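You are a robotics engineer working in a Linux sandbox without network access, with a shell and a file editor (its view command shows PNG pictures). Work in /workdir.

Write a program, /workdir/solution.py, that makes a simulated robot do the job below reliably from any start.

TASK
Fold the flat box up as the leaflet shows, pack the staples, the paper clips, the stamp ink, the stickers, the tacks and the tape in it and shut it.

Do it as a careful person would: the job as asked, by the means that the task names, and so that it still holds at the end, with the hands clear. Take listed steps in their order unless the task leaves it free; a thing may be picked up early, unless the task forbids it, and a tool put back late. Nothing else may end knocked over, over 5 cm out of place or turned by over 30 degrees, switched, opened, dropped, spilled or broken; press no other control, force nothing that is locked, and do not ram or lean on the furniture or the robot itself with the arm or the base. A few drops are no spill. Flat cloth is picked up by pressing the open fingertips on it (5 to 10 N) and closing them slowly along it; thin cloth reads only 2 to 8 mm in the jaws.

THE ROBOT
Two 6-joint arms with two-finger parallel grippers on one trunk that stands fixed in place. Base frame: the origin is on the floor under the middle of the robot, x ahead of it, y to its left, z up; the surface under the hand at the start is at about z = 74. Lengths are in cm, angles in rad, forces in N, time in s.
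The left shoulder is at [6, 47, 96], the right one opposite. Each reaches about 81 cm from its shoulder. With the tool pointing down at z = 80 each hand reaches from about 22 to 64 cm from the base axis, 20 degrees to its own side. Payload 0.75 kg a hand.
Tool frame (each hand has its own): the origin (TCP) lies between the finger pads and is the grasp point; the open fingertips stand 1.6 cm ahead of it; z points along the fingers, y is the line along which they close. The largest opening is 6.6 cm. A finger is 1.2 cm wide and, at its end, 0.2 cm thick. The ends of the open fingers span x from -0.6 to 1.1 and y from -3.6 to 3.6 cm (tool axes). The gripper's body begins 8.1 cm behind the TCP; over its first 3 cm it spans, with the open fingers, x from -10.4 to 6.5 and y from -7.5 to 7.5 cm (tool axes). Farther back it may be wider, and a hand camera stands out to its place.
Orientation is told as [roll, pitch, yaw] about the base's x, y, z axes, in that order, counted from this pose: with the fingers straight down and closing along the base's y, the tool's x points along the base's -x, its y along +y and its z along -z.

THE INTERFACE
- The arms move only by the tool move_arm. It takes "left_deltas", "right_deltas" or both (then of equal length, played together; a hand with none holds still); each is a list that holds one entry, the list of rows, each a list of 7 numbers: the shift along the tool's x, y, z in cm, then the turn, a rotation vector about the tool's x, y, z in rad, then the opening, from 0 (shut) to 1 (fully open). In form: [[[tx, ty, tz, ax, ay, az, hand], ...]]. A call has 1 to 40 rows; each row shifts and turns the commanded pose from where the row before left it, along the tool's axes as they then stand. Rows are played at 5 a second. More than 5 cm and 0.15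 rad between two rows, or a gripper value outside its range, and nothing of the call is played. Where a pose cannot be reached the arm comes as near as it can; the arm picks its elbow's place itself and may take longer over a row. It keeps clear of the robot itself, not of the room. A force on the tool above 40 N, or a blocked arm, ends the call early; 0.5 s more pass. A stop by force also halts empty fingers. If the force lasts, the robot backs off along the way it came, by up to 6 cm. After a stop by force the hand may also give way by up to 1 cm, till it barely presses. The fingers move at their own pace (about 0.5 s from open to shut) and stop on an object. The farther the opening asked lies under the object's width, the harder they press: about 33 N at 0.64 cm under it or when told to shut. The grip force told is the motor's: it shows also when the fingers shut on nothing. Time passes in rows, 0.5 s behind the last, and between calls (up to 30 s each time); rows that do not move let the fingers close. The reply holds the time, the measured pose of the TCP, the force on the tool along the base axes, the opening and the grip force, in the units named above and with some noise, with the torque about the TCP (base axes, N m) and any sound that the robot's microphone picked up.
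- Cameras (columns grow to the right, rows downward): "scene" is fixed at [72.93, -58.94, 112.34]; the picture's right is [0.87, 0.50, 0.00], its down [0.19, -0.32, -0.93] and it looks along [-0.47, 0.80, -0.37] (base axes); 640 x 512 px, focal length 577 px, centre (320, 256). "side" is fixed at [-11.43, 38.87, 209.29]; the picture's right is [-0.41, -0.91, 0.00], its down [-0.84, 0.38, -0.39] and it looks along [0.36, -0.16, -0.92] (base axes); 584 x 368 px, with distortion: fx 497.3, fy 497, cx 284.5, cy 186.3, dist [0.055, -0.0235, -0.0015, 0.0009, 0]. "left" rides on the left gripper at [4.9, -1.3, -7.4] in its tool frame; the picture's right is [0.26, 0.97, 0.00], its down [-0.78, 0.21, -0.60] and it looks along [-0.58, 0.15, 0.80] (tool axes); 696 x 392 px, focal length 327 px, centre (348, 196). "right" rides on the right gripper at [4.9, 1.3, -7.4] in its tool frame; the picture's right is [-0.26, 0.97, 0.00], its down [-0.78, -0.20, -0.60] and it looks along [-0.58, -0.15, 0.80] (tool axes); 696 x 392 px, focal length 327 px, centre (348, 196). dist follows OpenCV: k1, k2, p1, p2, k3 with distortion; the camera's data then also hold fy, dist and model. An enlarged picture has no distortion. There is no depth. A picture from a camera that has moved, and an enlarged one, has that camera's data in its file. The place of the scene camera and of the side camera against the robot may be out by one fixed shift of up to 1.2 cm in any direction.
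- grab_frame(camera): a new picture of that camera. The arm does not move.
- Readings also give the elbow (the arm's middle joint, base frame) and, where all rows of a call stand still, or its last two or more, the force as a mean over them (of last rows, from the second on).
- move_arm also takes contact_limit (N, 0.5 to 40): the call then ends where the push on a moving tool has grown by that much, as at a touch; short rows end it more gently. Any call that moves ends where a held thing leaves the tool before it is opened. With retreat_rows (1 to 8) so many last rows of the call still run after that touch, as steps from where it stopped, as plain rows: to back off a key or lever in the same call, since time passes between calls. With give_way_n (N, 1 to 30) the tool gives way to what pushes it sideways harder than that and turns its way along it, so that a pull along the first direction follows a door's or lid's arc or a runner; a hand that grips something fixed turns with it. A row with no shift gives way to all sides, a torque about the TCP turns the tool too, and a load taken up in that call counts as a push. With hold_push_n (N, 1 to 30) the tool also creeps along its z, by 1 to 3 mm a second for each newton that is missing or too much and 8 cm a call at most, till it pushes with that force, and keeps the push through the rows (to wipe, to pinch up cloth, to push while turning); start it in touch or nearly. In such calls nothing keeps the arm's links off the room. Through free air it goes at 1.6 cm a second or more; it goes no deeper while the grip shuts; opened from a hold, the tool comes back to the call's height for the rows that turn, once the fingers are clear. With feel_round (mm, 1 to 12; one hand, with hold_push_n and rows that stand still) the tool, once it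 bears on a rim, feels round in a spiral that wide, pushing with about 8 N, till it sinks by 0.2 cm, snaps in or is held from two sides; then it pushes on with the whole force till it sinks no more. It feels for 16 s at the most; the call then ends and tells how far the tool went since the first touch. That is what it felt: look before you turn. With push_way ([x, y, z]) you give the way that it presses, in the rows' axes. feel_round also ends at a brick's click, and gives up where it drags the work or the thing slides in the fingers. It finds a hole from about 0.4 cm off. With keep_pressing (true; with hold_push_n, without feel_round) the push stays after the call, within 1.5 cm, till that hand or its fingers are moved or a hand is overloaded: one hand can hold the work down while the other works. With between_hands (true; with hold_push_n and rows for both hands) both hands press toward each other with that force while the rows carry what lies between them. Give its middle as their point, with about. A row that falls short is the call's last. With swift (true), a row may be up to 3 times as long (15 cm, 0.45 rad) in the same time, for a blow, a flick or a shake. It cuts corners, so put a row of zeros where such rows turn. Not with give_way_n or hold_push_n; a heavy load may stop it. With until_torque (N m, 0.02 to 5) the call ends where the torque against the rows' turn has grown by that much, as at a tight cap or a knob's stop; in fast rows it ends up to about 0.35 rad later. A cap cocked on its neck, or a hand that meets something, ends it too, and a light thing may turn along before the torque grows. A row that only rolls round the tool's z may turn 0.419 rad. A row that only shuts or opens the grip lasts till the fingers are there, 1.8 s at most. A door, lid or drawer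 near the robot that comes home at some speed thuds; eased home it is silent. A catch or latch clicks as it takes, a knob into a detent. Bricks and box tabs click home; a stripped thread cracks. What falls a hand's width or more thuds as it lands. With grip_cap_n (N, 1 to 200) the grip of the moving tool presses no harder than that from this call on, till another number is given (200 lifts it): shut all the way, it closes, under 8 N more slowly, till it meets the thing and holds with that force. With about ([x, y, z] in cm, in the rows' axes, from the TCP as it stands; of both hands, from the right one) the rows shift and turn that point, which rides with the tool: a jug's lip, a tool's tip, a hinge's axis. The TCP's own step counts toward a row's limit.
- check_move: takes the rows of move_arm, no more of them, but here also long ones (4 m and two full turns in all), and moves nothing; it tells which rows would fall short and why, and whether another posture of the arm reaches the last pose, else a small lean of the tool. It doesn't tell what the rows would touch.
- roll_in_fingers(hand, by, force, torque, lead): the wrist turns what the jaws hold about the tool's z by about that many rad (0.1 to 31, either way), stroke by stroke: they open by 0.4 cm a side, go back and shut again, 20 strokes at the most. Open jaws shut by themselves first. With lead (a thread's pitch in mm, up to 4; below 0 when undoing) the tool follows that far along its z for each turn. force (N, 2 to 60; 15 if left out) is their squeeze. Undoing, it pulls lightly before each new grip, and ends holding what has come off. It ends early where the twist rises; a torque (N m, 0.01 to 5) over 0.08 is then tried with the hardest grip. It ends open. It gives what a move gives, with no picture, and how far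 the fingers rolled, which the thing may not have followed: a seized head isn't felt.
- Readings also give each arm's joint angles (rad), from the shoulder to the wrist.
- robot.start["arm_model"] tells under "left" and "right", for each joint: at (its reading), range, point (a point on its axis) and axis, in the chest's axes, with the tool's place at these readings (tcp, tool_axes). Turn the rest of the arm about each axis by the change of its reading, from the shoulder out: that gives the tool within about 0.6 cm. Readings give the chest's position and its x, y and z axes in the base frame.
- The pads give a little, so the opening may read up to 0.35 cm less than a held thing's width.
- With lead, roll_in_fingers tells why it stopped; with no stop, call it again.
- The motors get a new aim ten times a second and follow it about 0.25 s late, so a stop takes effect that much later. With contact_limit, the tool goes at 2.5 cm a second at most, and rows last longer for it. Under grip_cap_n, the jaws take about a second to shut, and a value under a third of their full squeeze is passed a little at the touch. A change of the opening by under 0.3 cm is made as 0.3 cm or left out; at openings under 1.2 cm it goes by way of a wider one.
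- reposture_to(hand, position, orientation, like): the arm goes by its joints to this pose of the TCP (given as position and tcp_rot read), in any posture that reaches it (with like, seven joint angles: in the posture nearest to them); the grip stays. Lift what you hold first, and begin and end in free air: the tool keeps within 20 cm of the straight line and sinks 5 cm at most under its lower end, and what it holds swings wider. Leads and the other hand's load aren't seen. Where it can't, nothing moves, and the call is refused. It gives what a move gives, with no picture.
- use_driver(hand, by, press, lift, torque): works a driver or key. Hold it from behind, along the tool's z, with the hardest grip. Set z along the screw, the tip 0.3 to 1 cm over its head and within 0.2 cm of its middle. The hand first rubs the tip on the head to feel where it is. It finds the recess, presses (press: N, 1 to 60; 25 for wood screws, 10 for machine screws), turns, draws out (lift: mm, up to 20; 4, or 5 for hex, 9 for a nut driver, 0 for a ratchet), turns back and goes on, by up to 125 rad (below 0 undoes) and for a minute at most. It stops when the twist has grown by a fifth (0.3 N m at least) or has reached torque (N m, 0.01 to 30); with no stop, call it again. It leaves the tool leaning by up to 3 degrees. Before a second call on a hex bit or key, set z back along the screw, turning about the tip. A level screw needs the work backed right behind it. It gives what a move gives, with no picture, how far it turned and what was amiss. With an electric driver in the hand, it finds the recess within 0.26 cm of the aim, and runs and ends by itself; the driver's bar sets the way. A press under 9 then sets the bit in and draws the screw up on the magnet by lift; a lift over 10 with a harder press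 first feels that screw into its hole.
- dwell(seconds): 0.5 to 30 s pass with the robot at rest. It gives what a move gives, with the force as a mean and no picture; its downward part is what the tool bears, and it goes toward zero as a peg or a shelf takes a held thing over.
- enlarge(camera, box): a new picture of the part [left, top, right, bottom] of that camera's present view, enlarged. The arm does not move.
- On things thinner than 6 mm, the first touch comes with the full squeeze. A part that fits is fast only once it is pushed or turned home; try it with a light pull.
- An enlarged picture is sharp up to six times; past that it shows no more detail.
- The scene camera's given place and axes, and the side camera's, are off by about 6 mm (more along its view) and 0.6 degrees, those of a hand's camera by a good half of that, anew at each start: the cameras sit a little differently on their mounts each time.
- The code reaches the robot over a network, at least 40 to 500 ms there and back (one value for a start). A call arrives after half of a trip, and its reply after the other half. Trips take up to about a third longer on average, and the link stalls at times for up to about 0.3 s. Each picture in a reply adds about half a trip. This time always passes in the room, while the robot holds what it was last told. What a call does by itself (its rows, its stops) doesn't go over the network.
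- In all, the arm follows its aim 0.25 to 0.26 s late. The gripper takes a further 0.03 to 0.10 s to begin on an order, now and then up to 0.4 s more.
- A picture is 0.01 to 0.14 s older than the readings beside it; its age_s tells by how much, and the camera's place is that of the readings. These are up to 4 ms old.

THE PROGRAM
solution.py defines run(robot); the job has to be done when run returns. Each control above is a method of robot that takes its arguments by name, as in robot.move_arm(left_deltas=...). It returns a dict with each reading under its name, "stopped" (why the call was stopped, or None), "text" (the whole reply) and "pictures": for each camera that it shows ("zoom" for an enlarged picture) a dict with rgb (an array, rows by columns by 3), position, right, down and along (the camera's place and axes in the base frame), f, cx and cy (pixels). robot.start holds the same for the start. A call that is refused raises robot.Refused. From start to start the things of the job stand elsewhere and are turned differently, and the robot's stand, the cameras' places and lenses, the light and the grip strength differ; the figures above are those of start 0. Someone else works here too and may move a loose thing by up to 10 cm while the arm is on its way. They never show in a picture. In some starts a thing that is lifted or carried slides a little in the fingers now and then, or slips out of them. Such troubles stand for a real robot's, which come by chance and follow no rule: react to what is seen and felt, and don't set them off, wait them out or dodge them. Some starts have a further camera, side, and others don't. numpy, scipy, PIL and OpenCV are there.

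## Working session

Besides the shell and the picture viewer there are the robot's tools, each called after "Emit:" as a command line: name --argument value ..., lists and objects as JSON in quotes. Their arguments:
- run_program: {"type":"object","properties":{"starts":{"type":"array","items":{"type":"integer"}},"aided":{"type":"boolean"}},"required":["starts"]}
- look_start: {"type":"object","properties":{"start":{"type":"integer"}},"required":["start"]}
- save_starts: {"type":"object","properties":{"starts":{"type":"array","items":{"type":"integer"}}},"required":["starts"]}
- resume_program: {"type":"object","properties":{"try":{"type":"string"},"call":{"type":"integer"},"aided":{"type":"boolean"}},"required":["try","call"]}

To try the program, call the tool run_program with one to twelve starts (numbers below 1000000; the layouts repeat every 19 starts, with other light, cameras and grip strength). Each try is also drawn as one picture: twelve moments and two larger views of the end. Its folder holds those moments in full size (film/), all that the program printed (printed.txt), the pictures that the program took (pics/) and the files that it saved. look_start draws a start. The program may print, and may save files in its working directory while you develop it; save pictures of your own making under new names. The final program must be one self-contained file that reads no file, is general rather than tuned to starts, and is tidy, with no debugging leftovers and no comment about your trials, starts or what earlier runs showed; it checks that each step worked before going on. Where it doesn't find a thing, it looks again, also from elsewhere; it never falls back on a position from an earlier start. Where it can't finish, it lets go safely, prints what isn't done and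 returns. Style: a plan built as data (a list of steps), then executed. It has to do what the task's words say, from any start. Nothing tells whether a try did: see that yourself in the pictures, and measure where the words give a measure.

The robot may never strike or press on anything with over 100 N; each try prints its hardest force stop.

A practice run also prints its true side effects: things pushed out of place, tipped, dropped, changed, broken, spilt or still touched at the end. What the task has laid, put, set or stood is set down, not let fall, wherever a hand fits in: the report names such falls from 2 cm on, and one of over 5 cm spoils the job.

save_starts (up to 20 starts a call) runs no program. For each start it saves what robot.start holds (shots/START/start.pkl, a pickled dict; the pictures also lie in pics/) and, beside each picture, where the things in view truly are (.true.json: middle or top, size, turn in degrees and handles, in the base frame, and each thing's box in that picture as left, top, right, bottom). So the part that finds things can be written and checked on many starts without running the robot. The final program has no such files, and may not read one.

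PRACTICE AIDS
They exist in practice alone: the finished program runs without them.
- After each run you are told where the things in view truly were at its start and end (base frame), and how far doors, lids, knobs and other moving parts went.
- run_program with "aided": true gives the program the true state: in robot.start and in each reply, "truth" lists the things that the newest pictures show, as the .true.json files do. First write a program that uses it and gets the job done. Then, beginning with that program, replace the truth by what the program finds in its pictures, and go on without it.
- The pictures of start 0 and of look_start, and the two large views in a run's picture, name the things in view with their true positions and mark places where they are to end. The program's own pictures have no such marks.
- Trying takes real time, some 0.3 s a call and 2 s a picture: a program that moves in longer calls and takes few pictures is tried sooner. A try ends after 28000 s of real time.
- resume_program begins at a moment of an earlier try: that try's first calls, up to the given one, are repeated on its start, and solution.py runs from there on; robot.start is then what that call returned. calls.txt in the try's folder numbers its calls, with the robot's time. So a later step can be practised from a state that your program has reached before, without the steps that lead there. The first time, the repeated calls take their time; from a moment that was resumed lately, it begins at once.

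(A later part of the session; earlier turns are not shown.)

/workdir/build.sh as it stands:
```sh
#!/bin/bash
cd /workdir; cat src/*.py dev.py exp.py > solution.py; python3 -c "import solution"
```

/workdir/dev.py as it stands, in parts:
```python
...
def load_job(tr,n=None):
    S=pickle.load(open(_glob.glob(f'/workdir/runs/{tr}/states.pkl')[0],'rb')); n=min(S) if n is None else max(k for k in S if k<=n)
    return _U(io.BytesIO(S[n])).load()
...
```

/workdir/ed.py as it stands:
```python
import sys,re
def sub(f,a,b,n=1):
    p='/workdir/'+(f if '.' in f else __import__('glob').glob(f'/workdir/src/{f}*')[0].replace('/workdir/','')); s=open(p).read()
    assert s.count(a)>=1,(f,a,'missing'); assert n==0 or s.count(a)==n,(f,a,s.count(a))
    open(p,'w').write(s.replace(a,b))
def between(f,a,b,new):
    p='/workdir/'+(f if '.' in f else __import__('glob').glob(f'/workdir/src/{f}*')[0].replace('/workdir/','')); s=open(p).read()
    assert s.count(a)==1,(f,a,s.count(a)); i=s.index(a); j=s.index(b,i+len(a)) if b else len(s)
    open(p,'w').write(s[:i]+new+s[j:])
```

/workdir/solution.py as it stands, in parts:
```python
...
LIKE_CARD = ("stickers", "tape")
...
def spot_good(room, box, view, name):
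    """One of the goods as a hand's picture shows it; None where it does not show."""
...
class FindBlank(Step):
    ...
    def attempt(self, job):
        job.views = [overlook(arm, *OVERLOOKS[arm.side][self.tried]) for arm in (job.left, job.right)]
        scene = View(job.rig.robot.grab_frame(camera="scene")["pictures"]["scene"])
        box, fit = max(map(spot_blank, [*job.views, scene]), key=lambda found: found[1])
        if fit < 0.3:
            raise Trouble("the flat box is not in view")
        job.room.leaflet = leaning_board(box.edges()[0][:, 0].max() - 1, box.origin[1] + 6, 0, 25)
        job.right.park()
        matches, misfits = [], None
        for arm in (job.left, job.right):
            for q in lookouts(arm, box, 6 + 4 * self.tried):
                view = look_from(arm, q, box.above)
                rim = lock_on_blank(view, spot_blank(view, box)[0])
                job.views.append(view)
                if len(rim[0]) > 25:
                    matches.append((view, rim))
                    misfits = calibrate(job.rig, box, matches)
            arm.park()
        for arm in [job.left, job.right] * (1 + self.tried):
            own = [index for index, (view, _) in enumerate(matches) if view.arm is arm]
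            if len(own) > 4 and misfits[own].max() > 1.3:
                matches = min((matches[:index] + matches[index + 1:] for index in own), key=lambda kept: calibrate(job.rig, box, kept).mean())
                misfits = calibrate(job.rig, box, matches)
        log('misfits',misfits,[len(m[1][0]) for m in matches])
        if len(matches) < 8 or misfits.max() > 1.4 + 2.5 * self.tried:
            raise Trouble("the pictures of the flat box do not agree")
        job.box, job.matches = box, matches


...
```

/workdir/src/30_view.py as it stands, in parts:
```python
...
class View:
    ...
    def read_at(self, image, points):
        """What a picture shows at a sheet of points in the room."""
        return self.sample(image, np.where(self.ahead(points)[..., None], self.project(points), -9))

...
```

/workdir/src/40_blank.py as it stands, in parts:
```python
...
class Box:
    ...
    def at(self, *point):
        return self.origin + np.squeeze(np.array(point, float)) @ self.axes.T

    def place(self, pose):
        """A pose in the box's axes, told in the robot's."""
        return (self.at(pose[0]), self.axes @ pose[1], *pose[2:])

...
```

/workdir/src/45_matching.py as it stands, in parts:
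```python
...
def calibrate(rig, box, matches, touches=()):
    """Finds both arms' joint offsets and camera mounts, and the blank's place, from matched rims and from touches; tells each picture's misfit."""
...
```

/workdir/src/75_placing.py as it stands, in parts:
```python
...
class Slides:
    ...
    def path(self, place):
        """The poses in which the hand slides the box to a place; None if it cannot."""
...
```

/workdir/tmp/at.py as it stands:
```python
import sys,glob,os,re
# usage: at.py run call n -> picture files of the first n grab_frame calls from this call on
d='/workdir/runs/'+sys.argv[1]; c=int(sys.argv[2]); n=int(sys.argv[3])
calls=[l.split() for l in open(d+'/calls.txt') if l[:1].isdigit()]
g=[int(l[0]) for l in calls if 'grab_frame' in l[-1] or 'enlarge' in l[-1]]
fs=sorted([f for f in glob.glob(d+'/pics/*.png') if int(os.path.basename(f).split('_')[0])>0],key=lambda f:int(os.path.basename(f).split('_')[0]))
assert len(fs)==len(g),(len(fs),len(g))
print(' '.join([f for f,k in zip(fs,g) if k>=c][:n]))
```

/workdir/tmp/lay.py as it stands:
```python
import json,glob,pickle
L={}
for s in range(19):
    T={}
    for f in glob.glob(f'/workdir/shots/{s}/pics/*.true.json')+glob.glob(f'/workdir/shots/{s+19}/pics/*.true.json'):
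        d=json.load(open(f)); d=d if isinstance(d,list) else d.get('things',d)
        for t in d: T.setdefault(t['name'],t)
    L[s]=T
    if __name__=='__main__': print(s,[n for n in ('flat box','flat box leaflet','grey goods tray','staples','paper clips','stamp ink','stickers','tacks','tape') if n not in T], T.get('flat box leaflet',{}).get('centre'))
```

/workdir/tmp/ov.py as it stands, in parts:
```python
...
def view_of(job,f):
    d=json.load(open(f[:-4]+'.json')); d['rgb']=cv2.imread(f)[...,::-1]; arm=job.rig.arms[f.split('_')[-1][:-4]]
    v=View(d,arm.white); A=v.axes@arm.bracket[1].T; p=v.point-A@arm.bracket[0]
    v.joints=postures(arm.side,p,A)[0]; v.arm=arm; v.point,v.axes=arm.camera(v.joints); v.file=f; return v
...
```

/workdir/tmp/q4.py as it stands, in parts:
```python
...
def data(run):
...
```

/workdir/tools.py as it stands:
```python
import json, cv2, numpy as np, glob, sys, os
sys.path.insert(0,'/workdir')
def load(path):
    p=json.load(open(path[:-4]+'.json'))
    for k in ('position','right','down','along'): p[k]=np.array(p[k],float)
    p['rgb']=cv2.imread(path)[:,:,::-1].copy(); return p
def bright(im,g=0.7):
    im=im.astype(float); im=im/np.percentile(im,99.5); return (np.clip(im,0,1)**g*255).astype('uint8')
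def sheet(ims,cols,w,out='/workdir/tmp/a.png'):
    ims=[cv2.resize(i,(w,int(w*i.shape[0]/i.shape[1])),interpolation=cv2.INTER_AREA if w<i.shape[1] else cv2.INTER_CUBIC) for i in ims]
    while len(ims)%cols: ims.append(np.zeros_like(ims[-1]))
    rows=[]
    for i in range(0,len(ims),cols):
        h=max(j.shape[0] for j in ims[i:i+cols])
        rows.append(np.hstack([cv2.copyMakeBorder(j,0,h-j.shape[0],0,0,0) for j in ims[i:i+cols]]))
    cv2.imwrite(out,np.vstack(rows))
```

```bash
cd /workdir && cat > tmp/q12.py <<'E'
import sys; sys.path[:0]=['/workdir/tmp']
from ov import *
import subprocess
for run,n,k in [a.split(':') for a in sys.argv[1:]]:
    job=load_job(run,int(n))[0]
    for f in subprocess.check_output(['python3','/workdir/tmp/at.py',run,n,k],text=True).split():
        v=view_of(job,f); s=''
        for name in LIKE_CARD:
            g=spot_good(job.room,job.box,v,name)
            if g: s+=f" {name[:4]}{g.fit:.2f}{'S'*g.sure}({g.place[0]:.1f},{g.place[1]:.1f},{g.size[2]}) L={v.read_at(v.light,g.place[None,None]+Z*1.8)[0,0]:.2f}"
        print(f[-14:],s)
E
OMP_NUM_THREADS=1 python3 tmp/q12.py 130_start114:760:8 130_start114:962:12; cat > tmp/q13.py <<'E'
import sys; sys.path[:0]=['/workdir/tmp']
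from q4 import *
for run in sys.argv[1:]:
    job,box,matches=data(run); misfits=calibrate(job.rig,box,matches); print(run,misfits)
    for arm in [job.left, job.right]:
        own = [index for index, (view, _) in enumerate(matches) if view.arm is arm]
        if len(own) > 4 and misfits[own].max() > 1.3:
            matches = min((matches[:index] + matches[index + 1:] for index in own), key=lambda kept: calibrate(job.rig, box, kept).mean())
            misfits = calibrate(job.rig, box, matches); print('  ->',misfits)
E
OMP_NUM_THREADS=1 python3 tmp/q13.py 130_start108 130_start114 128_start113 128_start104 119_start5 128_start132
```

```text
s/819_left.png 
/827_right.png  stic0.94S(39.7,-15.9,1.8) L=1.03 tape0.95S(46.9,-19.3,1.8) L=0.18
s/847_left.png  stic0.93S(27.6,-1.1,1.8) L=2.23
s/849_left.png  stic0.93S(27.6,-1.0,1.8) L=2.23
/852_right.png  tape0.96S(46.8,-19.4,1.8) L=0.13
/854_right.png  tape0.96(46.8,-19.4,1.8) L=0.21
/856_right.png  tape0.97S(46.6,-19.4,1.8) L=0.07
s/859_left.png 
/1026_left.png 
/1032_left.png  tape0.72(47.1,-19.6,1.8) L=0.08
/1051_left.png  stic0.89(42.2,19.8,1.8) L=1.05
/1053_left.png  stic0.92(42.1,19.6,1.8) L=1.21
1060_right.png  tape0.95S(46.7,-19.3,1.8) L=0.10
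/1079_left.png  tape0.93S(26.9,-0.8,1.8) L=0.59
/1086_left.png  tape0.96S(27.0,-0.9,1.8) L=0.42
/1104_left.png  stic0.94S(42.1,19.9,1.8) L=0.90 tape0.93S(36.2,14.4,1.8) L=0.34
/1106_left.png 
/1108_left.png 
/1110_left.png  stic0.85S(42.3,19.5,1.8) L=1.20
/1139_left.png  stic0.95(41.3,19.2,1.8) L=1.23 tape0.93S(35.5,13.7,1.8) L=0.30
130_start108 [2.71 1.33 1.04 1.63 5.47 1.48 0.24 0.34 0.36 0.21 0.35 0.39]
  -> [1.38 1.14 0.72 1.33 0.61 0.17 0.24 0.28 0.2  0.22 0.17]
130_start114 [0.25 0.28 0.4  0.45 0.33 0.42 0.26 0.25 1.4  0.28 0.18 0.32]
  -> [0.25 0.28 0.41 0.44 0.34 0.42 0.23 0.17 0.23 0.22 0.33]
128_start113 [0.35 0.28 0.43 0.29 0.47 0.39 2.42 2.26 2.07 3.2  3.16 5.97]
  -> [0.23 0.46 0.16 0.43 0.31 0.39 1.03 1.02 0.6  1.39 8.88]
128_start104 [ 0.35  0.29  0.31  0.29  0.4   2.6   2.43  3.26  1.87  1.61  1.35 11.55]
  -> [ 0.38  0.28  0.25  0.35  0.43  2.42  3.25  1.85  1.62  1.34 11.56]
  -> [0.39 0.28 0.25 0.36 0.44 2.55 3.07 1.72 1.64 1.55]
119_start5 [0.32 0.26 1.23 0.44 0.37 0.52 0.34 0.2  0.31 0.42 0.42 0.45]
128_start132 [0.51 0.85 0.51 0.69 0.49 0.39 0.54 0.46 0.49 0.73 5.21 0.48]
  -> [0.5  0.74 0.47 0.72 0.43 0.38 0.66 0.4  0.5  0.67 0.44]
```

```bash
cd /workdir && cat > e_.py <<'E'
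from ed import *
sub('80','[job.left, job.right] * (1 + self.tried)','[job.left, job.right] * (1 + 3 * self.tried)')
sub('80','misfits[own].max() > 1.3:','misfits[own].max() > 1.3 + 0.7 * self.tried:')
E
python3 e_.py && ./build.sh && OMP_NUM_THREADS=1 timeout 500 python3 tmp/sim.py 13 2>&1 | tail -8 | cut -c1-200; cat strip.py; python3 strip.py; wc solution.py
```

```text
   feel how high the box lies: touches 5 
   raise the right side: [52. 32. 21.] -> [43. 43.  3.] m-inf -> 4.0 
   raise the left side: [40. 43.  3.] -> [43. 45.  3.] m0.4 -> 3.6 
   raise the front wall: [46. 45.  3.] -> [45. 19. -4.] m-inf -> 2.1 
   crease the top of the front wall: [45. 19. -4.] -> [ 45.  22. -14.] m-inf -> 1.5 
   raise the left lid wing: [ 48.  23. -14.] -> [45. 24.  7.] m0.3 -> 4.0 stapl:r[40  4] stapl:l[49 19] paper:r[40  4] paper:l[38 18] stamp:r[40  2] stamp:l[42 24] stick:r[40  4] stick:l[48 24] tacks:
   stand the back wall up with the lid: [43. 21.  7.] -> [45. 15.  7.] m0.7 -> 2.4
   worst {}
"""Builds the clean program from src."""
import glob, re, ast
text = "".join(open(f).read() for f in sorted(glob.glob('/workdir/src/*.py')))
out = []
for line in text.split('\n'):
    s = line.strip()
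    if s.endswith('#dev') or re.match(r'(if \w+: )?(log|say)\(', s):
        continue
    out.append(line)
text = '\n'.join(out).rstrip('\n') + '\n'
head = open('/workdir/head.txt').read()
open('/workdir/solution.py', 'w').write(head + text)
tree = ast.parse(text)
for w in ('log(', 'say(', 'tell(', 'report(', 'VERBOSE', '#dev', 'rig.box', 'traceback', 'truth'):
    assert not re.search(r'(?<![\w.])' + re.escape(w), text), w
# undefined or unused names
import builtins, symtable
top = symtable.symtable(text, 'solution.py', 'exec')
defined = {s.get_name() for s in top.get_symbols() if s.is_assigned() or s.is_imported() or s.is_namespace()}
used = set()
def walk(t):
    for s in t.get_symbols():
        if s.is_referenced() and (s.is_global() or t is top):
            used.add(s.get_name())
        if t.get_type() == 'function' and s.is_local() and not s.is_referenced() and s.get_name() not in ('_', 'self') and not s.get_name().startswith('.'):
            if not any(s.get_name() in [x.get_name() for x in c.get_symbols()] or any(s.get_name() in [x.get_name() for x in d.get_symbols()] for d in c.get_children()) for c in t.get_children()):
                print('unused local', t.get_name(), s.get_name())
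    for c in t.get_children():
        walk(c)
walk(top)
print('undefined', sorted(n for n in used - defined if not hasattr(builtins, n)))
print('unused', sorted(defined - used))
methods = {n.name for c in ast.walk(tree) if isinstance(c, ast.ClassDef) for n in c.body if isinstance(n, ast.FunctionDef)}
attrs = {n.attr for n in ast.walk(tree) if isinstance(n, ast.Attribute)}
print('unused methods', sorted(m for m in methods - attrs if not m.startswith('__')))
print(len(out), 'lines; longest', max(map(len, out)))
unused local tip_jacobian q
unused local tip_jacobian end
unused local postures s
unused local postures pitch
unused local hull half
unused local travel middle
unused local play row
unused local slopes points
unused local gaps blank
unused local gaps own
unused local heights own
unused local votes points
unused local inspect loose
unused local lift_path wall
unused local lift_path radius
unused local lift_path begin
unused local crease_paths wall
unused local roll_path gap
unused local roll_path wall
unused local wipe_path box
unused local wipe_path u
unused local handing turn
unused local elbow_room margin
unused local best_places fine
unused local needs box
unused local look job
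unused local done job
unused local needs box
unused local needs box
unused local lifts box
unused local needs box
unused local needs box
unused local needs slot
unused local spot view
unused local lifts box
unused local lifts sense
unused local scoops box
unused local scoops sense
unused local overs box
unused local overs sense
unused local tucks box
unused local tucks sense
undefined []
unused ['_', 'run', 'trace']
unused methods []
2385 lines; longest 172
  2390  14483 114377 solution.py
```

Emit:
run_program --starts '[108,200,201,202,203,204,205,206,207,208,209,210]'

```text
start 108: the program ran to its end; ended at 1739 s after 1054 calls; force stops 1, the hardest at 40 N; side effects: none; picture: runs/131_start108/film.png
truly, at the start (base frame, cm): flat box middle [52.1, 32.0, 74.1], turned 21.0 degrees; staples middle [60.8, -20.0, 75.3], turned 78.0 degrees; flat box inside top [52.0, 32.1, 74.3], turned 21.0 degrees; paper clips middle [63.2, -11.6, 75.4], turned 71.0 degrees; stamp ink middle [53.3, -18.0, 75.7], turned 77.0 degrees; stickers middle [55.6, -9.5, 75.3], turned 73.0 degrees; tacks middle [45.8, -15.9, 75.4], turned 80.0 degrees; tape middle [48.1, -7.5, 75.3], turned 72.0 degrees; flat box left front ear middle [44.2, 16.9, 74.1], turned to -0.0 degrees (shut 90.0, open 0.0); flat box left side middle [40.1, 27.4, 74.1], turned to 0.0 degrees (shut 90.0, open 0.0); flat box left back ear middle [36.1, 37.9, 74.1], turned to 0.0 degrees (shut 90.0, open 0.0); flat box front wall middle [56.2, 21.4, 74.1], turned to -0.0 degrees (shut 90.0, open 0.0); flat box wall top middle [57.2, 18.6, 74.1], turned to -0.0 degrees (shut 90.0, open 0.0); flat box inner wall middle [58.3, 15.8, 74.1], turned to -0.0 degrees (shut 90.0, open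 0.0); flat box back wall middle [48.1, 42.5, 74.1], turned to -0.0 degrees (shut 90.0, open 0.0); grey goods tray middle [54.5, -13.8, 74.6], turned 75.0 degrees
truly, at the end (base frame, cm): flat box middle [47.1, 12.9, 74.1], turned -13.0 degrees; staples middle [51.5, 9.1, 75.2], turned -14.0 degrees; flat box inside top [47.1, 13.1, 74.3], turned -13.0 degrees; paper clips middle [41.5, 11.6, 75.3], turned -13.0 degrees; stamp ink middle [47.8, 15.9, 75.6], turned -13.0 degrees; stickers middle [53.0, 14.2, 75.2], turned 76.0 degrees; tacks middle [42.5, 17.2, 75.3], turned -14.0 degrees; tape middle [46.5, 10.7, 75.2], turned -45.0 degrees; flat box left back ear middle [42.0, 22.7, 76.8], turned to 89.5 degrees (shut 90.0, open 0.0); flat box back wall middle [49.0, 21.4, 76.8], turned to 87.7 degrees (shut 90.0, open 0.0); flat box left lid wing middle [37.8, 15.5, 77.1], turned to 93.0 degrees (shut 90.0, open 0.0); flat box left side middle [37.2, 15.2, 76.8], turned to 90.6 degrees (shut 90.0, open 0.0); flat box lid middle [47.2, 13.6, 79.2], turned to 94.1 degrees (shut 90.0, open 0.0); flat box right back ear middle [56.0, 19.4, 76.8], turned to 89.5 degrees (shut 90.0, open 0.0); grey goods tray middle [54.5, -13.8, 74.6], turned 75.0 degrees; flat box left front ear middle [38.2, 6.4, 76.8], turned to 89.6 degrees (shut 90.0, open 0.0)
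truly, parts that move: flat box left front ear turns from 90 (shut) to 0 (open) degrees: -0 at the start, -71.7 to 158.7 on the way, 89.6 at the end; flat box left side turns from 90 (shut) to 0 (open) degrees: 0 at the start, 0 to 158.3 on the way, 90.6 at the end; flat box left back ear turns from 90 (shut) to 0 (open) degrees: 0 at the start, -71.6 to 153.3 on the way, 89.5 at the end; flat box front wall turns from 90 (shut) to 0 (open) degrees: -0 at the start, -0.2 to 90.5 on the way, 89.5 at the end; flat box wall top turns from 90 (shut) to 0 (open) degrees: -0 at the start, -0.1 to 97.9 on the way, 81.3 at the end; flat box inner wall turns from 90 (shut) to 0 (open) degrees: -0 at the start, -0 to 109.9 on the way, 97.9 at the end; flat box back wall turns from 90 (shut) to 0 (open) degrees: -0 at the start, -0.9 to 90.5 on the way, 87.7 at the end; flat box left lid wing turns from 90 (shut) to 0 (open) degrees: 0 at the start, 0 to 159.3 on the way, 93 at the end
Done at 66 s: find the flat box.
Done at 82 s: find the leaflet and the tray.
Done at 139 s: feel how high the box lies.
Done at 157 s: feel how far the table goes.
Done at 335 s: raise the right side.
Trying to raise the left side: the left hand was stopped on its way.
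Done at 446 s: raise the left side.
Done at 477 s: turn in the left front ear.
Done at 516 s: turn in the left back ear.
Done at 549 s: turn in the right back ear.
Done at 584 s: turn in the right front ear.
Done at 625 s: raise the inner wall.
Done at 676 s: raise the front wall.
Done at 721 s: crease the top of the front wall.
Done at 809 s: roll the inner wall over the ears.
Done at 809 s: click the inner wall's tabs home.
Done at 915 s: raise the left lid wing.
Done at 1015 s: raise the right lid wing.
Done at 1091 s: raise the lid flap.
Done at 1164 s: pack the staples.
Done at 1242 s: pack the paper clips.
Done at 1318 s: pack the stamp ink.
Done at 1407 s: pack the stickers.
Done at 1480 s: pack the tacks.
Done at 1560 s: pack the tape.
Done at 1565 s: raise the left lid wing.
Done at 1565 s: raise the right lid wing.
Done at 1635 s: stand the back wall up with the lid.
Done at 1736 s: shut the lid.
The box is folded, packed and shut.

start 200: the program ran to its end; ended at 1662 s after 1006 calls; force stops 0; side effects: none; picture: runs/131_start200/film.png
truly, at the start (base frame, cm): flat box middle [38.7, 32.9, 74.1], turned 6.0 degrees; staples middle [53.9, -7.8, 75.3], turned 138.0 degrees; flat box inside top [38.7, 33.0, 74.3], turned 6.0 degrees; paper clips middle [47.8, -1.5, 75.4], turned 131.0 degrees; stamp ink middle [48.4, -13.3, 75.7], turned 137.0 degrees; stickers middle [42.2, -7.0, 75.3], turned 133.0 degrees; tacks middle [42.8, -18.8, 75.4], turned 140.0 degrees; tape middle [36.6, -12.5, 75.3], turned 132.0 degrees; flat box front wall middle [39.9, 21.6, 74.1], turned to -0.0 degrees (shut 90.0, open 0.0); flat box wall top middle [40.2, 18.6, 74.1], turned to -0.0 degrees (shut 90.0, open 0.0); flat box left front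 ear middle [27.2, 20.3, 74.1], turned to -0.0 degrees (shut 90.0, open 0.0); flat box inner wall middle [40.6, 15.7, 74.1], turned to -0.0 degrees (shut 90.0, open 0.0); flat box left side middle [25.9, 31.4, 74.1], turned to 0.0 degrees (shut 90.0, open 0.0); flat box right front ear middle [52.6, 23.1, 74.1], turned to -0.0 degrees (shut 90.0, open 0.0); grey goods tray middle [45.3, -10.2, 74.6], turned 135.0 degrees; flat box right side middle [51.4, 34.3, 74.1], turned to 0.0 degrees (shut 90.0, open 0.0)
truly, at the end (base frame, cm): flat box middle [37.9, 13.7, 74.1], turned 11.0 degrees; staples middle [43.7, 11.9, 75.2], turned -169.0 degrees; paper clips middle [32.8, 9.9, 75.3], turned -169.0 degrees; stamp ink middle [37.2, 17.0, 75.6], turned -169.0 degrees; stickers middle [42.8, 17.0, 75.2], turned -170.0 degrees; tacks middle [31.3, 15.6, 75.3], turned -170.0 degrees; tape middle [37.8, 11.5, 75.2], turned 170.0 degrees; flat box back wall middle [36.3, 22.3, 76.8], turned to 87.8 degrees (shut 90.0, open 0.0); flat box left back ear middle [29.3, 20.6, 76.8], turned to 89.5 degrees (shut 90.0, open 0.0); flat box right back ear middle [43.5, 23.2, 76.8], turned to 89.5 degrees (shut 90.0, open 0.0); flat box lid middle [37.8, 14.4, 79.1], turned to 94.5 degrees (shut 90.0, open 0.0); flat box left lid wing middle [28.5, 12.4, 77.1], turned to 95.2 degrees (shut 90.0, open 0.0); flat box right lid wing middle [47.1, 15.9, 77.1], turned to 97.1 degrees (shut 90.0, open 0.0); flat box left side middle [28.0, 11.8, 76.8], turned to 89.7 degrees (shut 90.0, open 0.0); flat box right side middle [47.9, 15.6, 76.8], turned to 89.8 degrees (shut 90.0, open 0.0); grey goods tray middle [45.3, -10.2, 74.6], turned 135.0 degrees
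truly, parts that move: flat box front wall turns from 90 (shut) to 0 (open) degrees: -0 at the start, -0.3 to 90.5 on the way, 89.5 at the end; flat box wall top turns from 90 (shut) to 0 (open) degrees: -0 at the start, -0 to 99.2 on the way, 81.6 at the end; flat box left front ear turns from 90 (shut) to 0 (open) degrees: -0 at the start, -26 to 154.2 on the way, 89.6 at the end; flat box inner wall turns from 90 (shut) to 0 (open) degrees: -0 at the start, -0 to 110.4 on the way, 97.6 at the end; flat box left side turns from 90 (shut) to 0 (open) degrees: 0 at the start, 0 to 145.6 on the way, 89.7 at the end; flat box right front ear turns from 90 (shut) to 0 (open) degrees: -0 at the start, -29.4 to 148.4 on the way, 89.6 at the end; flat box right side turns from 90 (shut) to 0 (open) degrees: 0 at the start, 0 to 148.6 on the way, 89.8 at the end; flat box left back ear turns from 90 (shut) to 0 (open) degrees: 0 at the start, -26 to 156 on the way, 89.5 at the end
Done at 62 s: find the flat box.
Done at 76 s: find the leaflet and the tray.
Done at 133 s: feel how high the box lies.
Done at 156 s: feel how far the table goes.
Done at 296 s: raise the right side.
Done at 416 s: raise the left side.
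Done at 449 s: turn in the left front ear.
Done at 482 s: turn in the left back ear.
Done at 514 s: turn in the right back ear.
Done at 548 s: turn in the right front ear.
Done at 588 s: raise the inner wall.
Done at 640 s: raise the front wall.
Done at 669 s: crease the top of the front wall.
Done at 756 s: roll the inner wall over the ears.
Done at 756 s: click the inner wall's tabs home.
Done at 878 s: raise the left lid wing.
Done at 984 s: raise the right lid wing.
Done at 1087 s: raise the lid flap.
Done at 1170 s: pack the staples.
Done at 1217 s: pack the paper clips.
Done at 1294 s: pack the stamp ink.
Done at 1331 s: pack the stickers.
Done at 1406 s: pack the tacks.
Done at 1480 s: pack the tape.
Done at 1485 s: raise the left lid wing.
Done at 1490 s: raise the right lid wing.
Done at 1576 s: stand the back wall up with the lid.
Done at 1659 s: shut the lid.
The box is folded, packed and shut.

start 201: the program ran to its end; ended at 1530 s after 975 calls; force stops 0; side effects: none; picture: runs/131_start201/film.png
truly, at the start (base frame, cm): flat box middle [42.7, 23.6, 74.1], turned -3.0 degrees; staples middle [33.3, -20.1, 75.3], turned -22.0 degrees; flat box inside top [42.7, 23.8, 74.3], turned -3.0 degrees; paper clips middle [41.3, -23.9, 75.4], turned -29.0 degrees; stamp ink middle [36.6, -13.1, 75.7], turned -23.0 degrees; stickers middle [44.6, -16.8, 75.3], turned -27.0 degrees; tacks middle [39.9, -6.0, 75.4], turned -20.0 degrees; tape middle [47.9, -9.7, 75.3], turned -28.0 degrees; flat box left front ear middle [29.3, 13.0, 74.1], turned to -0.0 degrees (shut 90.0, open 0.0); flat box wall top middle [41.9, 9.3, 74.1], turned to -0.0 degrees (shut 90.0, open 0.0); flat box front wall middle [42.1, 12.3, 74.1],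 turned to -0.0 degrees (shut 90.0, open 0.0); flat box inner wall middle [41.8, 6.4, 74.1], turned to -0.0 degrees (shut 90.0, open 0.0); flat box left side middle [29.9, 24.3, 74.1], turned to 0.0 degrees (shut 90.0, open 0.0); grey goods tray middle [40.6, -14.9, 74.6], turned -25.0 degrees; flat box right front ear middle [54.9, 11.7, 74.1], turned to -0.0 degrees (shut 90.0, open 0.0); flat box right side middle [55.5, 22.9, 74.1], turned to 0.0 degrees (shut 90.0, open 0.0)
truly, at the end (base frame, cm): flat box middle [37.6, 16.3, 74.1], turned 0.0 degrees; staples middle [42.8, 13.1, 75.2], turned -1.0 degrees; paper clips middle [32.1, 13.6, 75.3], turned 0.0 degrees; stamp ink middle [37.5, 19.6, 75.6], turned 1.0 degrees; stickers middle [43.5, 19.0, 75.2], turned 91.0 degrees; tacks middle [32.0, 19.3, 75.3], turned -179.0 degrees; tape middle [37.5, 14.2, 75.2], turned 35.0 degrees; flat box left back ear middle [30.4, 24.7, 76.8], turned to 89.5 degrees (shut 90.0, open 0.0); flat box back wall middle [37.7, 25.1, 76.8], turned to 87.8 degrees (shut 90.0, open 0.0); flat box right back ear middle [44.9, 24.7, 76.8], turned to 89.8 degrees (shut 90.0, open 0.0); flat box lid middle [37.6, 17.0, 79.1], turned to 94.5 degrees (shut 90.0, open 0.0); grey goods tray middle [40.6, -14.9, 74.6], turned -25.0 degrees; flat box left lid wing middle [28.1, 16.8, 77.0], turned to 93.9 degrees (shut 90.0, open 0.0); flat box left side middle [27.5, 16.3, 76.8], turned to 90.2 degrees (shut 90.0, open 0.0); flat box right lid wing middle [47.2, 16.8, 77.0], turned to 94.3 degrees (shut 90.0, open 0.0); flat box right side middle [47.8, 16.3, 76.8], turned to 89.7 degrees (shut 90.0, open 0.0)
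truly, parts that move: flat box left front ear turns from 90 (shut) to 0 (open) degrees: -0 at the start, -51.5 to 158.7 on the way, 89.6 at the end; flat box wall top turns from 90 (shut) to 0 (open) degrees: -0 at the start, -0.1 to 103.8 on the way, 80 at the end; flat box front wall turns from 90 (shut) to 0 (open) degrees: -0 at the start, -0.2 to 90.6 on the way, 89.6 at the end; flat box inner wall turns from 90 (shut) to 0 (open) degrees: -0 at the start, -0 to 109.7 on the way, 99.1 at the end; flat box left side turns from 90 (shut) to 0 (open) degrees: 0 at the start, 0 to 152.8 on the way, 90.2 at the end; flat box right front ear turns from 90 (shut) to 0 (open) degrees: -0 at the start, -33 to 157.9 on the way, 89.6 at the end; flat box right side turns from 90 (shut) to 0 (open) degrees: 0 at the start, 0 to 148.1 on the way, 89.7 at the end; flat box left back ear turns from 90 (shut) to 0 (open) degrees: 0 at the start, -51.5 to 157.8 on the way, 89.5 at the end
Done at 62 s: find the flat box.
Done at 74 s: find the leaflet and the tray.
Done at 142 s: feel how high the box lies.
Done at 162 s: feel how far the table goes.
Done at 287 s: raise the right side.
Done at 386 s: raise the left side.
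Done at 419 s: turn in the left front ear.
Done at 450 s: turn in the left back ear.
Done at 485 s: turn in the right back ear.
Done at 518 s: turn in the right front ear.
Done at 556 s: raise the inner wall.
Done at 606 s: raise the front wall.
Done at 634 s: crease the top of the front wall.
Done at 719 s: roll the inner wall over the ears.
Done at 719 s: click the inner wall's tabs home.
Done at 818 s: raise the left lid wing.
Done at 915 s: raise the right lid wing.
Done at 990 s: raise the lid flap.
Done at 1069 s: pack the staples.
Done at 1134 s: pack the paper clips.
Done at 1204 s: pack the stamp ink.
Done at 1269 s: pack the stickers.
Done at 1314 s: pack the tacks.
Done at 1385 s: pack the tape.
Done at 1390 s: raise the left lid wing.
Done at 1390 s: raise the right lid wing.
Done at 1454 s: stand the back wall up with the lid.
Done at 1525 s: shut the lid.
The box is folded, packed and shut.

start 202: the program ran to its end; ended at 1699 s after 1081 calls; force stops 0; side effects: none; picture: runs/131_start202/film.png
truly, at the start (base frame, cm): flat box middle [40.3, 22.2, 74.1], turned -16.0 degrees; staples middle [36.6, -9.5, 75.3], turned -97.0 degrees; flat box inside top [40.4, 22.3, 74.3], turned -16.0 degrees; paper clips middle [35.1, -18.1, 75.4], turned -104.0 degrees; stamp ink middle [44.3, -10.8, 75.7], turned -98.0 degrees; stickers middle [42.8, -19.4, 75.3], turned -102.0 degrees; tacks middle [52.0, -12.1, 75.4], turned -95.0 degrees; tape middle [50.5, -20.8, 75.3], turned -103.0 degrees; flat box left front ear middle [25.0, 14.7, 74.1], turned to -0.0 degrees (shut 90.0, open 0.0); flat box inner wall middle [35.7, 5.5, 74.1], turned to -0.0 degrees (shut 90.0, open 0.0); flat box wall top middle [36.5, 8.4, 74.1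], turned to -0.0 degrees (shut 90.0, open 0.0); flat box front wall middle [37.3, 11.2, 74.1], turned to -0.0 degrees (shut 90.0, open 0.0); grey goods tray middle [43.5, -15.1, 74.6], turned -100.0 degrees; flat box left side middle [28.0, 25.6, 74.1], turned to 0.0 degrees (shut 90.0, open 0.0); flat box right front ear middle [49.7, 7.9, 74.1], turned to -0.0 degrees (shut 90.0, open 0.0); flat box right side middle [52.7, 18.7, 74.1], turned to 0.0 degrees (shut 90.0, open 0.0)
truly, at the end (base frame, cm): flat box middle [38.7, 12.5, 74.1], turned -3.0 degrees; staples middle [44.5, 9.2, 75.2], turned 177.0 degrees; flat box inside top [38.7, 12.7, 74.3], turned -3.0 degrees; paper clips middle [33.5, 9.9, 75.3], turned 178.0 degrees; stamp ink middle [38.9, 15.9, 75.6], turned -2.0 degrees; stickers middle [44.8, 14.6, 75.2], turned -94.0 degrees; tacks middle [33.0, 15.9, 75.3], turned -3.0 degrees; tape middle [38.8, 10.5, 75.2], turned -76.0 degrees; flat box left back ear middle [31.8, 21.2, 76.8], turned to 89.5 degrees (shut 90.0, open 0.0); flat box back wall middle [39.1, 21.2, 76.8], turned to 87.8 degrees (shut 90.0, open 0.0); grey goods tray middle [44.1, -14.8, 74.6], turned -99.0 degrees; flat box right back ear middle [46.3, 20.5, 76.8], turned to 89.6 degrees (shut 90.0, open 0.0); flat box lid middle [38.7, 13.2, 79.1], turned to 94.5 degrees (shut 90.0, open 0.0); flat box left lid wing middle [29.3, 13.4, 77.1], turned to 98.4 degrees (shut 90.0, open 0.0); flat box left side middle [28.5, 12.9, 76.8], turned to 90.3 degrees (shut 90.0, open 0.0); flat box right lid wing middle [48.2, 12.5, 77.1], turned to 96.2 degrees (shut 90.0, open 0.0)
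truly, parts that move: flat box left front ear turns from 90 (shut) to 0 (open) degrees: -0 at the start, -67.7 to 161 on the way, 89.6 at the end; flat box inner wall turns from 90 (shut) to 0 (open) degrees: -0 at the start, -0 to 111.5 on the way, 98.4 at the end; flat box wall top turns from 90 (shut) to 0 (open) degrees: -0 at the start, -0.2 to 100.9 on the way, 80.7 at the end; flat box front wall turns from 90 (shut) to 0 (open) degrees: -0 at the start, -0.3 to 91.1 on the way, 89.5 at the end; flat box left side turns from 90 (shut) to 0 (open) degrees: 0 at the start, 0 to 157.1 on the way, 90.3 at the end; flat box right front ear turns from 90 (shut) to 0 (open) degrees: -0 at the start, -71.4 to 156.6 on the way, 89.6 at the end; flat box right side turns from 90 (shut) to 0 (open) degrees: 0 at the start, 0 to 158.7 on the way, 89.7 at the end; flat box left back ear turns from 90 (shut) to 0 (open) degrees: 0 at the start, -67.7 to 156.7 on the way, 89.5 at the end
Done at 60 s: find the flat box.
Done at 73 s: find the leaflet and the tray.
Done at 142 s: feel how high the box lies.
Done at 163 s: feel how far the table goes.
Done at 262 s: raise the right side.
Done at 380 s: raise the left side.
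Done at 444 s: turn in the left front ear.
Done at 476 s: turn in the left back ear.
Done at 515 s: turn in the right back ear.
Done at 548 s: turn in the right front ear.
Done at 586 s: raise the inner wall.
Done at 636 s: raise the front wall.
Done at 661 s: crease the top of the front wall.
Done at 757 s: roll the inner wall over the ears.
Done at 757 s: click the inner wall's tabs home.
Done at 928 s: raise the left lid wing.
Done at 1024 s: raise the right lid wing.
Done at 1090 s: raise the lid flap.
Done at 1134 s: pack the staples.
Done at 1204 s: pack the paper clips.
Done at 1264 s: pack the stamp ink.
Done at 1326 s: pack the stickers.
Done at 1392 s: pack the tacks.
Trying to pack the tape: the thing is not between the fingers as it was seen.
Done at 1488 s: pack the tape.
Done at 1493 s: raise the left lid wing.
Done at 1493 s: raise the right lid wing.
Done at 1627 s: stand the back wall up with the lid.
Done at 1695 s: shut the lid.
The box is folded, packed and shut.

start 203: the program ran to its end; ended at 1737 s after 1074 calls; force stops 1, the hardest at 40 N; side effects: none; picture: runs/131_start203/film.png
truly, at the start (base frame, cm): flat box middle [52.1, 31.9, 74.1], turned 21.0 degrees; staples middle [60.8, -20.1, 75.3], turned 78.0 degrees; flat box inside top [52.1, 32.1, 74.3], turned 21.0 degrees; paper clips middle [63.2, -11.6, 75.4], turned 71.0 degrees; stamp ink middle [53.3, -18.0, 75.7], turned 77.0 degrees; stickers middle [55.6, -9.5, 75.3], turned 73.0 degrees; tacks middle [45.8, -16.0, 75.4], turned 80.0 degrees; tape middle [48.1, -7.5, 75.3], turned 72.0 degrees; flat box left front ear middle [44.2, 16.9, 74.1], turned to -0.0 degrees (shut 90.0, open 0.0); flat box left side middle [40.1, 27.4, 74.1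], turned to 0.0 degrees (shut 90.0, open 0.0); flat box left back ear middle [36.1, 37.9, 74.1], turned to 0.0 degrees (shut 90.0, open 0.0); flat box front wall middle [56.2, 21.4, 74.1], turned to -0.0 degrees (shut 90.0, open 0.0); flat box wall top middle [57.2, 18.6, 74.1], turned to -0.0 degrees (shut 90.0, open 0.0); grey goods tray middle [54.5, -13.8, 74.6], turned 75.0 degrees; flat box inner wall middle [58.3, 15.8, 74.1], turned to -0.0 degrees (shut 90.0, open 0.0); flat box back wall middle [48.1, 42.5, 74.1], turned to -0.0 degrees (shut 90.0, open 0.0)
truly, at the end (base frame, cm): flat box middle [38.6, 17.9, 74.1], turned 10.0 degrees; staples middle [44.4, 15.7, 75.2], turned 10.0 degrees; flat box inside top [38.6, 18.0, 74.3], turned 10.0 degrees; paper clips middle [33.4, 14.2, 75.3], turned 8.0 degrees; stamp ink middle [37.8, 21.0, 75.6], turned 10.0 degrees; stickers middle [43.5, 21.4, 75.2], turned 10.0 degrees; tacks middle [31.9, 20.0, 75.3], turned 9.0 degrees; tape middle [39.3, 15.7, 75.2], turned -24.0 degrees; flat box back wall middle [37.2, 26.5, 76.8], turned to 87.8 degrees (shut 90.0, open 0.0); flat box left back ear middle [30.2, 24.9, 76.8], turned to 89.5 degrees (shut 90.0, open 0.0); flat box right back ear middle [44.4, 27.3, 76.8], turned to 89.5 degrees (shut 90.0, open 0.0); flat box lid middle [38.5, 18.6, 79.1], turned to 94.5 degrees (shut 90.0, open 0.0); flat box left lid wing middle [29.2, 16.7, 77.1], turned to 95.7 degrees (shut 90.0, open 0.0); flat box left side middle [28.7, 16.2, 76.8], turned to 90.3 degrees (shut 90.0, open 0.0); flat box right lid wing middle [48.0, 19.9, 77.0], turned to 94.4 degrees (shut 90.0, open 0.0); flat box right side middle [48.7, 19.5, 76.8], turned to 89.7 degrees (shut 90.0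, open 0.0)
truly, parts that move: flat box left front ear turns from 90 (shut) to 0 (open) degrees: -0 at the start, -50.3 to 158.8 on the way, 89.6 at the end; flat box left side turns from 90 (shut) to 0 (open) degrees: 0 at the start, 0 to 154.4 on the way, 90.3 at the end; flat box left back ear turns from 90 (shut) to 0 (open) degrees: 0 at the start, -50.6 to 157.6 on the way, 89.5 at the end; flat box front wall turns from 90 (shut) to 0 (open) degrees: -0 at the start, -0.2 to 90.5 on the way, 89.5 at the end; flat box wall top turns from 90 (shut) to 0 (open) degrees: -0 at the start, -0.1 to 99.3 on the way, 81.6 at the end; flat box inner wall turns from 90 (shut) to 0 (open) degrees: -0 at the start, -0 to 110.2 on the way, 97.6 at the end; flat box back wall turns from 90 (shut) to 0 (open) degrees: -0 at the start, -0.9 to 90.5 on the way, 87.8 at the end; flat box left lid wing turns from 90 (shut) to 0 (open) degrees: 0 at the start, 0 to 164.2 on the way, 95.7 at the end
Done at 59 s: find the flat box.
Done at 74 s: find the leaflet and the tray.
Done at 133 s: feel how high the box lies.
Done at 151 s: feel how far the table goes.
Done at 281 s: raise the right side.
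Done at 412 s: raise the left side.
Done at 445 s: turn in the left front ear.
Done at 480 s: turn in the left back ear.
Done at 519 s: turn in the right back ear.
Done at 555 s: turn in the right front ear.
Done at 598 s: raise the inner wall.
Done at 650 s: raise the front wall.
Done at 697 s: crease the top of the front wall.
Done at 795 s: roll the inner wall over the ears.
Done at 795 s: click the inner wall's tabs home.
Done at 903 s: raise the left lid wing.
Done at 1044 s: raise the right lid wing.
Done at 1116 s: raise the lid flap.
Done at 1195 s: pack the staples.
Done at 1268 s: pack the paper clips.
Done at 1339 s: pack the stamp ink.
Done at 1422 s: pack the stickers.
Done at 1492 s: pack the tacks.
Done at 1571 s: pack the tape.
Done at 1575 s: raise the left lid wing.
Done at 1575 s: raise the right lid wing.
Done at 1649 s: stand the back wall up with the lid.
Done at 1734 s: shut the lid.
The box is folded, packed and shut.

start 204: the program ran to its end; ended at 1642 s after 1035 calls; force stops 2, the hardest at 40 N; side effects: none; picture: runs/131_start204/film.png
truly, at the start (base frame, cm): flat box middle [28.2, 28.9, 74.1], turned -18.0 degrees; staples middle [40.4, -17.6, 75.3], turned 46.0 degrees; flat box inside top [28.3, 29.1, 74.3], turned -18.0 degrees; paper clips middle [46.8, -11.6, 75.4], turned 39.0 degrees; stamp ink middle [35.1, -11.9, 75.7], turned 45.0 degrees; stickers middle [41.5, -5.9, 75.3], turned 41.0 degrees; tacks middle [29.8, -6.1, 75.4], turned 48.0 degrees; tape middle [36.2, -0.2, 75.3], turned 40.0 degrees; grey goods tray middle [38.3, -8.9, 74.6], turned 43.0 degrees; flat box right side middle [40.4, 25.0, 74.1], turned to 0.0 degrees (shut 90.0, open 0.0); flat box right front ear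 middle [36.9, 14.3, 74.1], turned to -0.0 degrees (shut 90.0, open 0.0); flat box front wall middle [24.7, 18.1, 74.1], turned to -0.0 degrees (shut 90.0, open 0.0); flat box wall top middle [23.8, 15.3, 74.1], turned to -0.0 degrees (shut 90.0, open 0.0); flat box inner wall middle [22.9, 12.5, 74.1], turned to -0.0 degrees (shut 90.0, open 0.0); flat box right back ear middle [43.9, 35.7, 74.1], turned to 0.0 degrees (shut 90.0, open 0.0); flat box leaflet middle [58.7, 34.9, 87.3], turned -95.0 degrees
truly, at the end (base frame, cm): flat box middle [31.4, 20.7, 74.1], turned -9.0 degrees; staples middle [36.4, 16.9, 75.2], turned 172.0 degrees; flat box inside top [31.4, 20.8, 74.3], turned -9.0 degrees; paper clips middle [25.4, 19.0, 75.3], turned -9.0 degrees; stamp ink middle [31.9, 23.7, 75.6], turned 172.0 degrees; stickers middle [37.2, 22.7, 75.2], turned 82.0 degrees; tacks middle [26.3, 24.6, 75.3], turned 172.0 degrees; tape middle [30.9, 18.5, 75.2], turned 101.0 degrees; flat box back wall middle [32.7, 29.3, 76.8], turned to 87.8 degrees (shut 90.0, open 0.0); flat box left back ear middle [25.5, 30.0, 76.8], turned to 89.5 degrees (shut 90.0, open 0.0); flat box lid middle [31.5, 21.4, 79.1], turned to 94.5 degrees (shut 90.0, open 0.0); flat box left lid wing middle [22.1, 22.5, 77.1], turned to 96.3 degrees (shut 90.0, open 0.0); flat box left side middle [21.3, 22.2, 76.8], turned to 89.8 degrees (shut 90.0, open 0.0); flat box leaflet middle [58.7, 34.9, 87.3], turned -95.0 degrees; flat box right lid wing middle [40.9, 19.6, 77.0], turned to 94.7 degrees (shut 90.0, open 0.0); flat box right side middle [41.4, 19.1, 76.8], turned to 89.7 degrees (shut 90.0, open 0.0)
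truly, parts that move: flat box right side turns from 90 (shut) to 0 (open) degrees: 0 at the start, 0 to 149.7 on the way, 89.7 at the end; flat box right front ear turns from 90 (shut) to 0 (open) degrees: -0 at the start, -39.5 to 157.1 on the way, 89.6 at the end; flat box front wall turns from 90 (shut) to 0 (open) degrees: -0 at the start, -0.2 to 90.7 on the way, 89.6 at the end; flat box wall top turns from 90 (shut) to 0 (open) degrees: -0 at the start, -0.2 to 97.7 on the way, 80.2 at the end; flat box inner wall turns from 90 (shut) to 0 (open) degrees: -0 at the start, -0 to 109.4 on the way, 98.9 at the end; flat box right back ear turns from 90 (shut) to 0 (open) degrees: 0 at the start, -39.4 to 155.9 on the way, 89.6 at the end; flat box back wall turns from 90 (shut) to 0 (open) degrees: -0 at the start, -1.3 to 90.6 on the way, 87.8 at the end; flat box left side turns from 90 (shut) to 0 (open) degrees: 0 at the start, 0 to 160.8 on the way, 89.8 at the end
Done at 58 s: find the flat box.
Done at 72 s: find the leaflet and the tray.
Done at 136 s: feel how high the box lies.
Done at 157 s: feel how far the table goes.
Done at 296 s: raise the right side.
Done at 416 s: raise the left side.
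Done at 489 s: turn in the left front ear.
Done at 524 s: turn in the left back ear.
Done at 555 s: turn in the right back ear.
Done at 586 s: turn in the right front ear.
Done at 626 s: raise the inner wall.
Done at 678 s: raise the front wall.
Done at 704 s: crease the top of the front wall.
Done at 788 s: roll the inner wall over the ears.
Done at 788 s: click the inner wall's tabs home.
Done at 903 s: raise the left lid wing.
Done at 1002 s: raise the right lid wing.
Done at 1067 s: raise the lid flap.
Done at 1141 s: pack the staples.
Done at 1209 s: pack the paper clips.
Done at 1283 s: pack the stamp ink.
Done at 1324 s: pack the stickers.
Done at 1424 s: pack the tacks.
Done at 1460 s: pack the tape.
Done at 1465 s: raise the left lid wing.
Done at 1465 s: raise the right lid wing.
Done at 1548 s: stand the back wall up with the lid.
Done at 1638 s: shut the lid.
The box is folded, packed and shut.

start 205: the program ran to its end; ended at 1933 s after 1077 calls; force stops 1, the hardest at 43 N; side effects: none; picture: runs/131_start205/film.png
truly, at the start (base frame, cm): flat box middle [31.6, 28.4, 74.1], turned -8.0 degrees; staples middle [48.9, -12.4, 75.3], turned 115.0 degrees; flat box inside top [31.6, 28.5, 74.3], turned -8.0 degrees; paper clips middle [45.6, -4.2, 75.4], turned 108.0 degrees; stamp ink middle [41.7, -15.3, 75.7], turned 114.0 degrees; stickers middle [38.4, -7.2, 75.3], turned 110.0 degrees; tacks middle [34.5, -18.3, 75.4], turned 117.0 degrees; tape middle [31.1, -10.1, 75.3], turned 109.0 degrees; flat box front wall middle [30.0, 17.1, 74.1], turned to -0.0 degrees (shut 90.0, open 0.0); flat box wall top middle [29.5, 14.2, 74.1], turned to -0.0 degrees (shut 90.0, open 0.0); flat box inner wall middle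 [29.1, 11.3, 74.1], turned to -0.0 degrees (shut 90.0, open 0.0); grey goods tray middle [40.0, -11.2, 74.6], turned 112.0 degrees; flat box right front ear middle [42.6, 15.4, 74.1], turned to -0.0 degrees (shut 90.0, open 0.0); flat box left front ear middle [17.3, 19.0, 74.1], turned to -0.0 degrees (shut 90.0, open 0.0); flat box right side middle [44.3, 26.5, 74.1], turned to 0.0 degrees (shut 90.0, open 0.0); flat box left side middle [18.9, 30.2, 74.1], turned to 0.0 degrees (shut 90.0, open 0.0)
truly, at the end (base frame, cm): flat box middle [32.3, 18.5, 74.1], turned -16.0 degrees; staples middle [36.4, 14.0, 75.2], turned 163.0 degrees; flat box inside top [32.4, 18.7, 74.3], turned -16.0 degrees; paper clips middle [26.6, 17.5, 75.3], turned -16.0 degrees; stamp ink middle [32.8, 21.9, 75.6], turned 165.0 degrees; stickers middle [38.1, 19.6, 75.2], turned 168.0 degrees; tacks middle [27.4, 23.3, 75.3], turned 164.0 degrees; tape middle [31.6, 16.0, 75.2], turned 116.0 degrees; flat box left back ear middle [27.6, 28.5, 76.8], turned to 89.5 degrees (shut 90.0, open 0.0); flat box back wall middle [34.7, 26.9, 76.8], turned to 87.7 degrees (shut 90.0, open 0.0); flat box lid middle [32.5, 19.2, 79.2], turned to 94.1 degrees (shut 90.0, open 0.0); flat box left lid wing middle [23.4, 21.5, 77.1], turned to 98.4 degrees (shut 90.0, open 0.0); flat box left side middle [22.6, 21.3, 76.8], turned to 89.6 degrees (shut 90.0, open 0.0); grey goods tray middle [40.0, -11.2, 74.6], turned 112.0 degrees; flat box right lid wing middle [41.6, 16.3, 77.1], turned to 96.4 degrees (shut 90.0, open 0.0); flat box right side middle [42.1, 15.7, 76.8], turned to 89.6 degrees (shut 90.0, open 0.0)
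truly, parts that move: flat box front wall turns from 90 (shut) to 0 (open) degrees: -0 at the start, -0.2 to 90.5 on the way, 89.5 at the end; flat box wall top turns from 90 (shut) to 0 (open) degrees: -0 at the start, -0.1 to 98 on the way, 81.9 at the end; flat box inner wall turns from 90 (shut) to 0 (open) degrees: -0 at the start, -0 to 109.5 on the way, 97.3 at the end; flat box right front ear turns from 90 (shut) to 0 (open) degrees: -0 at the start, -62.1 to 157.1 on the way, 89.6 at the end; flat box left front ear turns from 90 (shut) to 0 (open) degrees: -0 at the start, -63.7 to 159.3 on the way, 89.6 at the end; flat box right side turns from 90 (shut) to 0 (open) degrees: 0 at the start, 0 to 155.9 on the way, 89.6 at the end; flat box left side turns from 90 (shut) to 0 (open) degrees: 0 at the start, 0 to 155.5 on the way, 89.6 at the end; flat box back wall turns from 90 (shut) to 0 (open) degrees: -0 at the start, -1.4 to 90.5 on the way, 87.7 at the end
Done at 65 s: find the flat box.
Done at 82 s: find the leaflet and the tray.
Done at 154 s: feel how high the box lies.
Done at 175 s: feel how far the table goes.
Done at 294 s: raise the right side.
Done at 428 s: raise the left side.
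Done at 466 s: turn in the left front ear.
Done at 501 s: turn in the left back ear.
Done at 535 s: turn in the right back ear.
Done at 586 s: turn in the right front ear.
Done at 631 s: raise the inner wall.
Done at 693 s: raise the front wall.
Done at 722 s: crease the top of the front wall.
Done at 821 s: roll the inner wall over the ears.
Done at 821 s: click the inner wall's tabs home.
Done at 972 s: raise the left lid wing.
Done at 1100 s: raise the right lid wing.
Done at 1186 s: raise the lid flap.
Done at 1267 s: pack the staples.
Done at 1315 s: pack the paper clips.
Done at 1391 s: pack the stamp ink.
Done at 1432 s: pack the stickers.
Done at 1511 s: pack the tacks.
Done at 1599 s: pack the tape.
Done at 1605 s: raise the left lid wing.
Done at 1605 s: raise the right lid wing.
Done at 1678 s: stand the back wall up with the lid.
Trying to shut the lid: the left hand was stopped on its way.
Trying to shut the lid: the box is not seen clearly.
Trying to shut the lid: the box is not seen clearly.
Trying to shut the lid: the left hand cannot rise from [35. 35. 96.].
Done at 1928 s: shut the lid.
The box is folded, packed and shut.

start 206: the program ran to its end; ended at 1924 s after 1015 calls; force stops 0; side effects: none; picture: runs/131_start206/film.png
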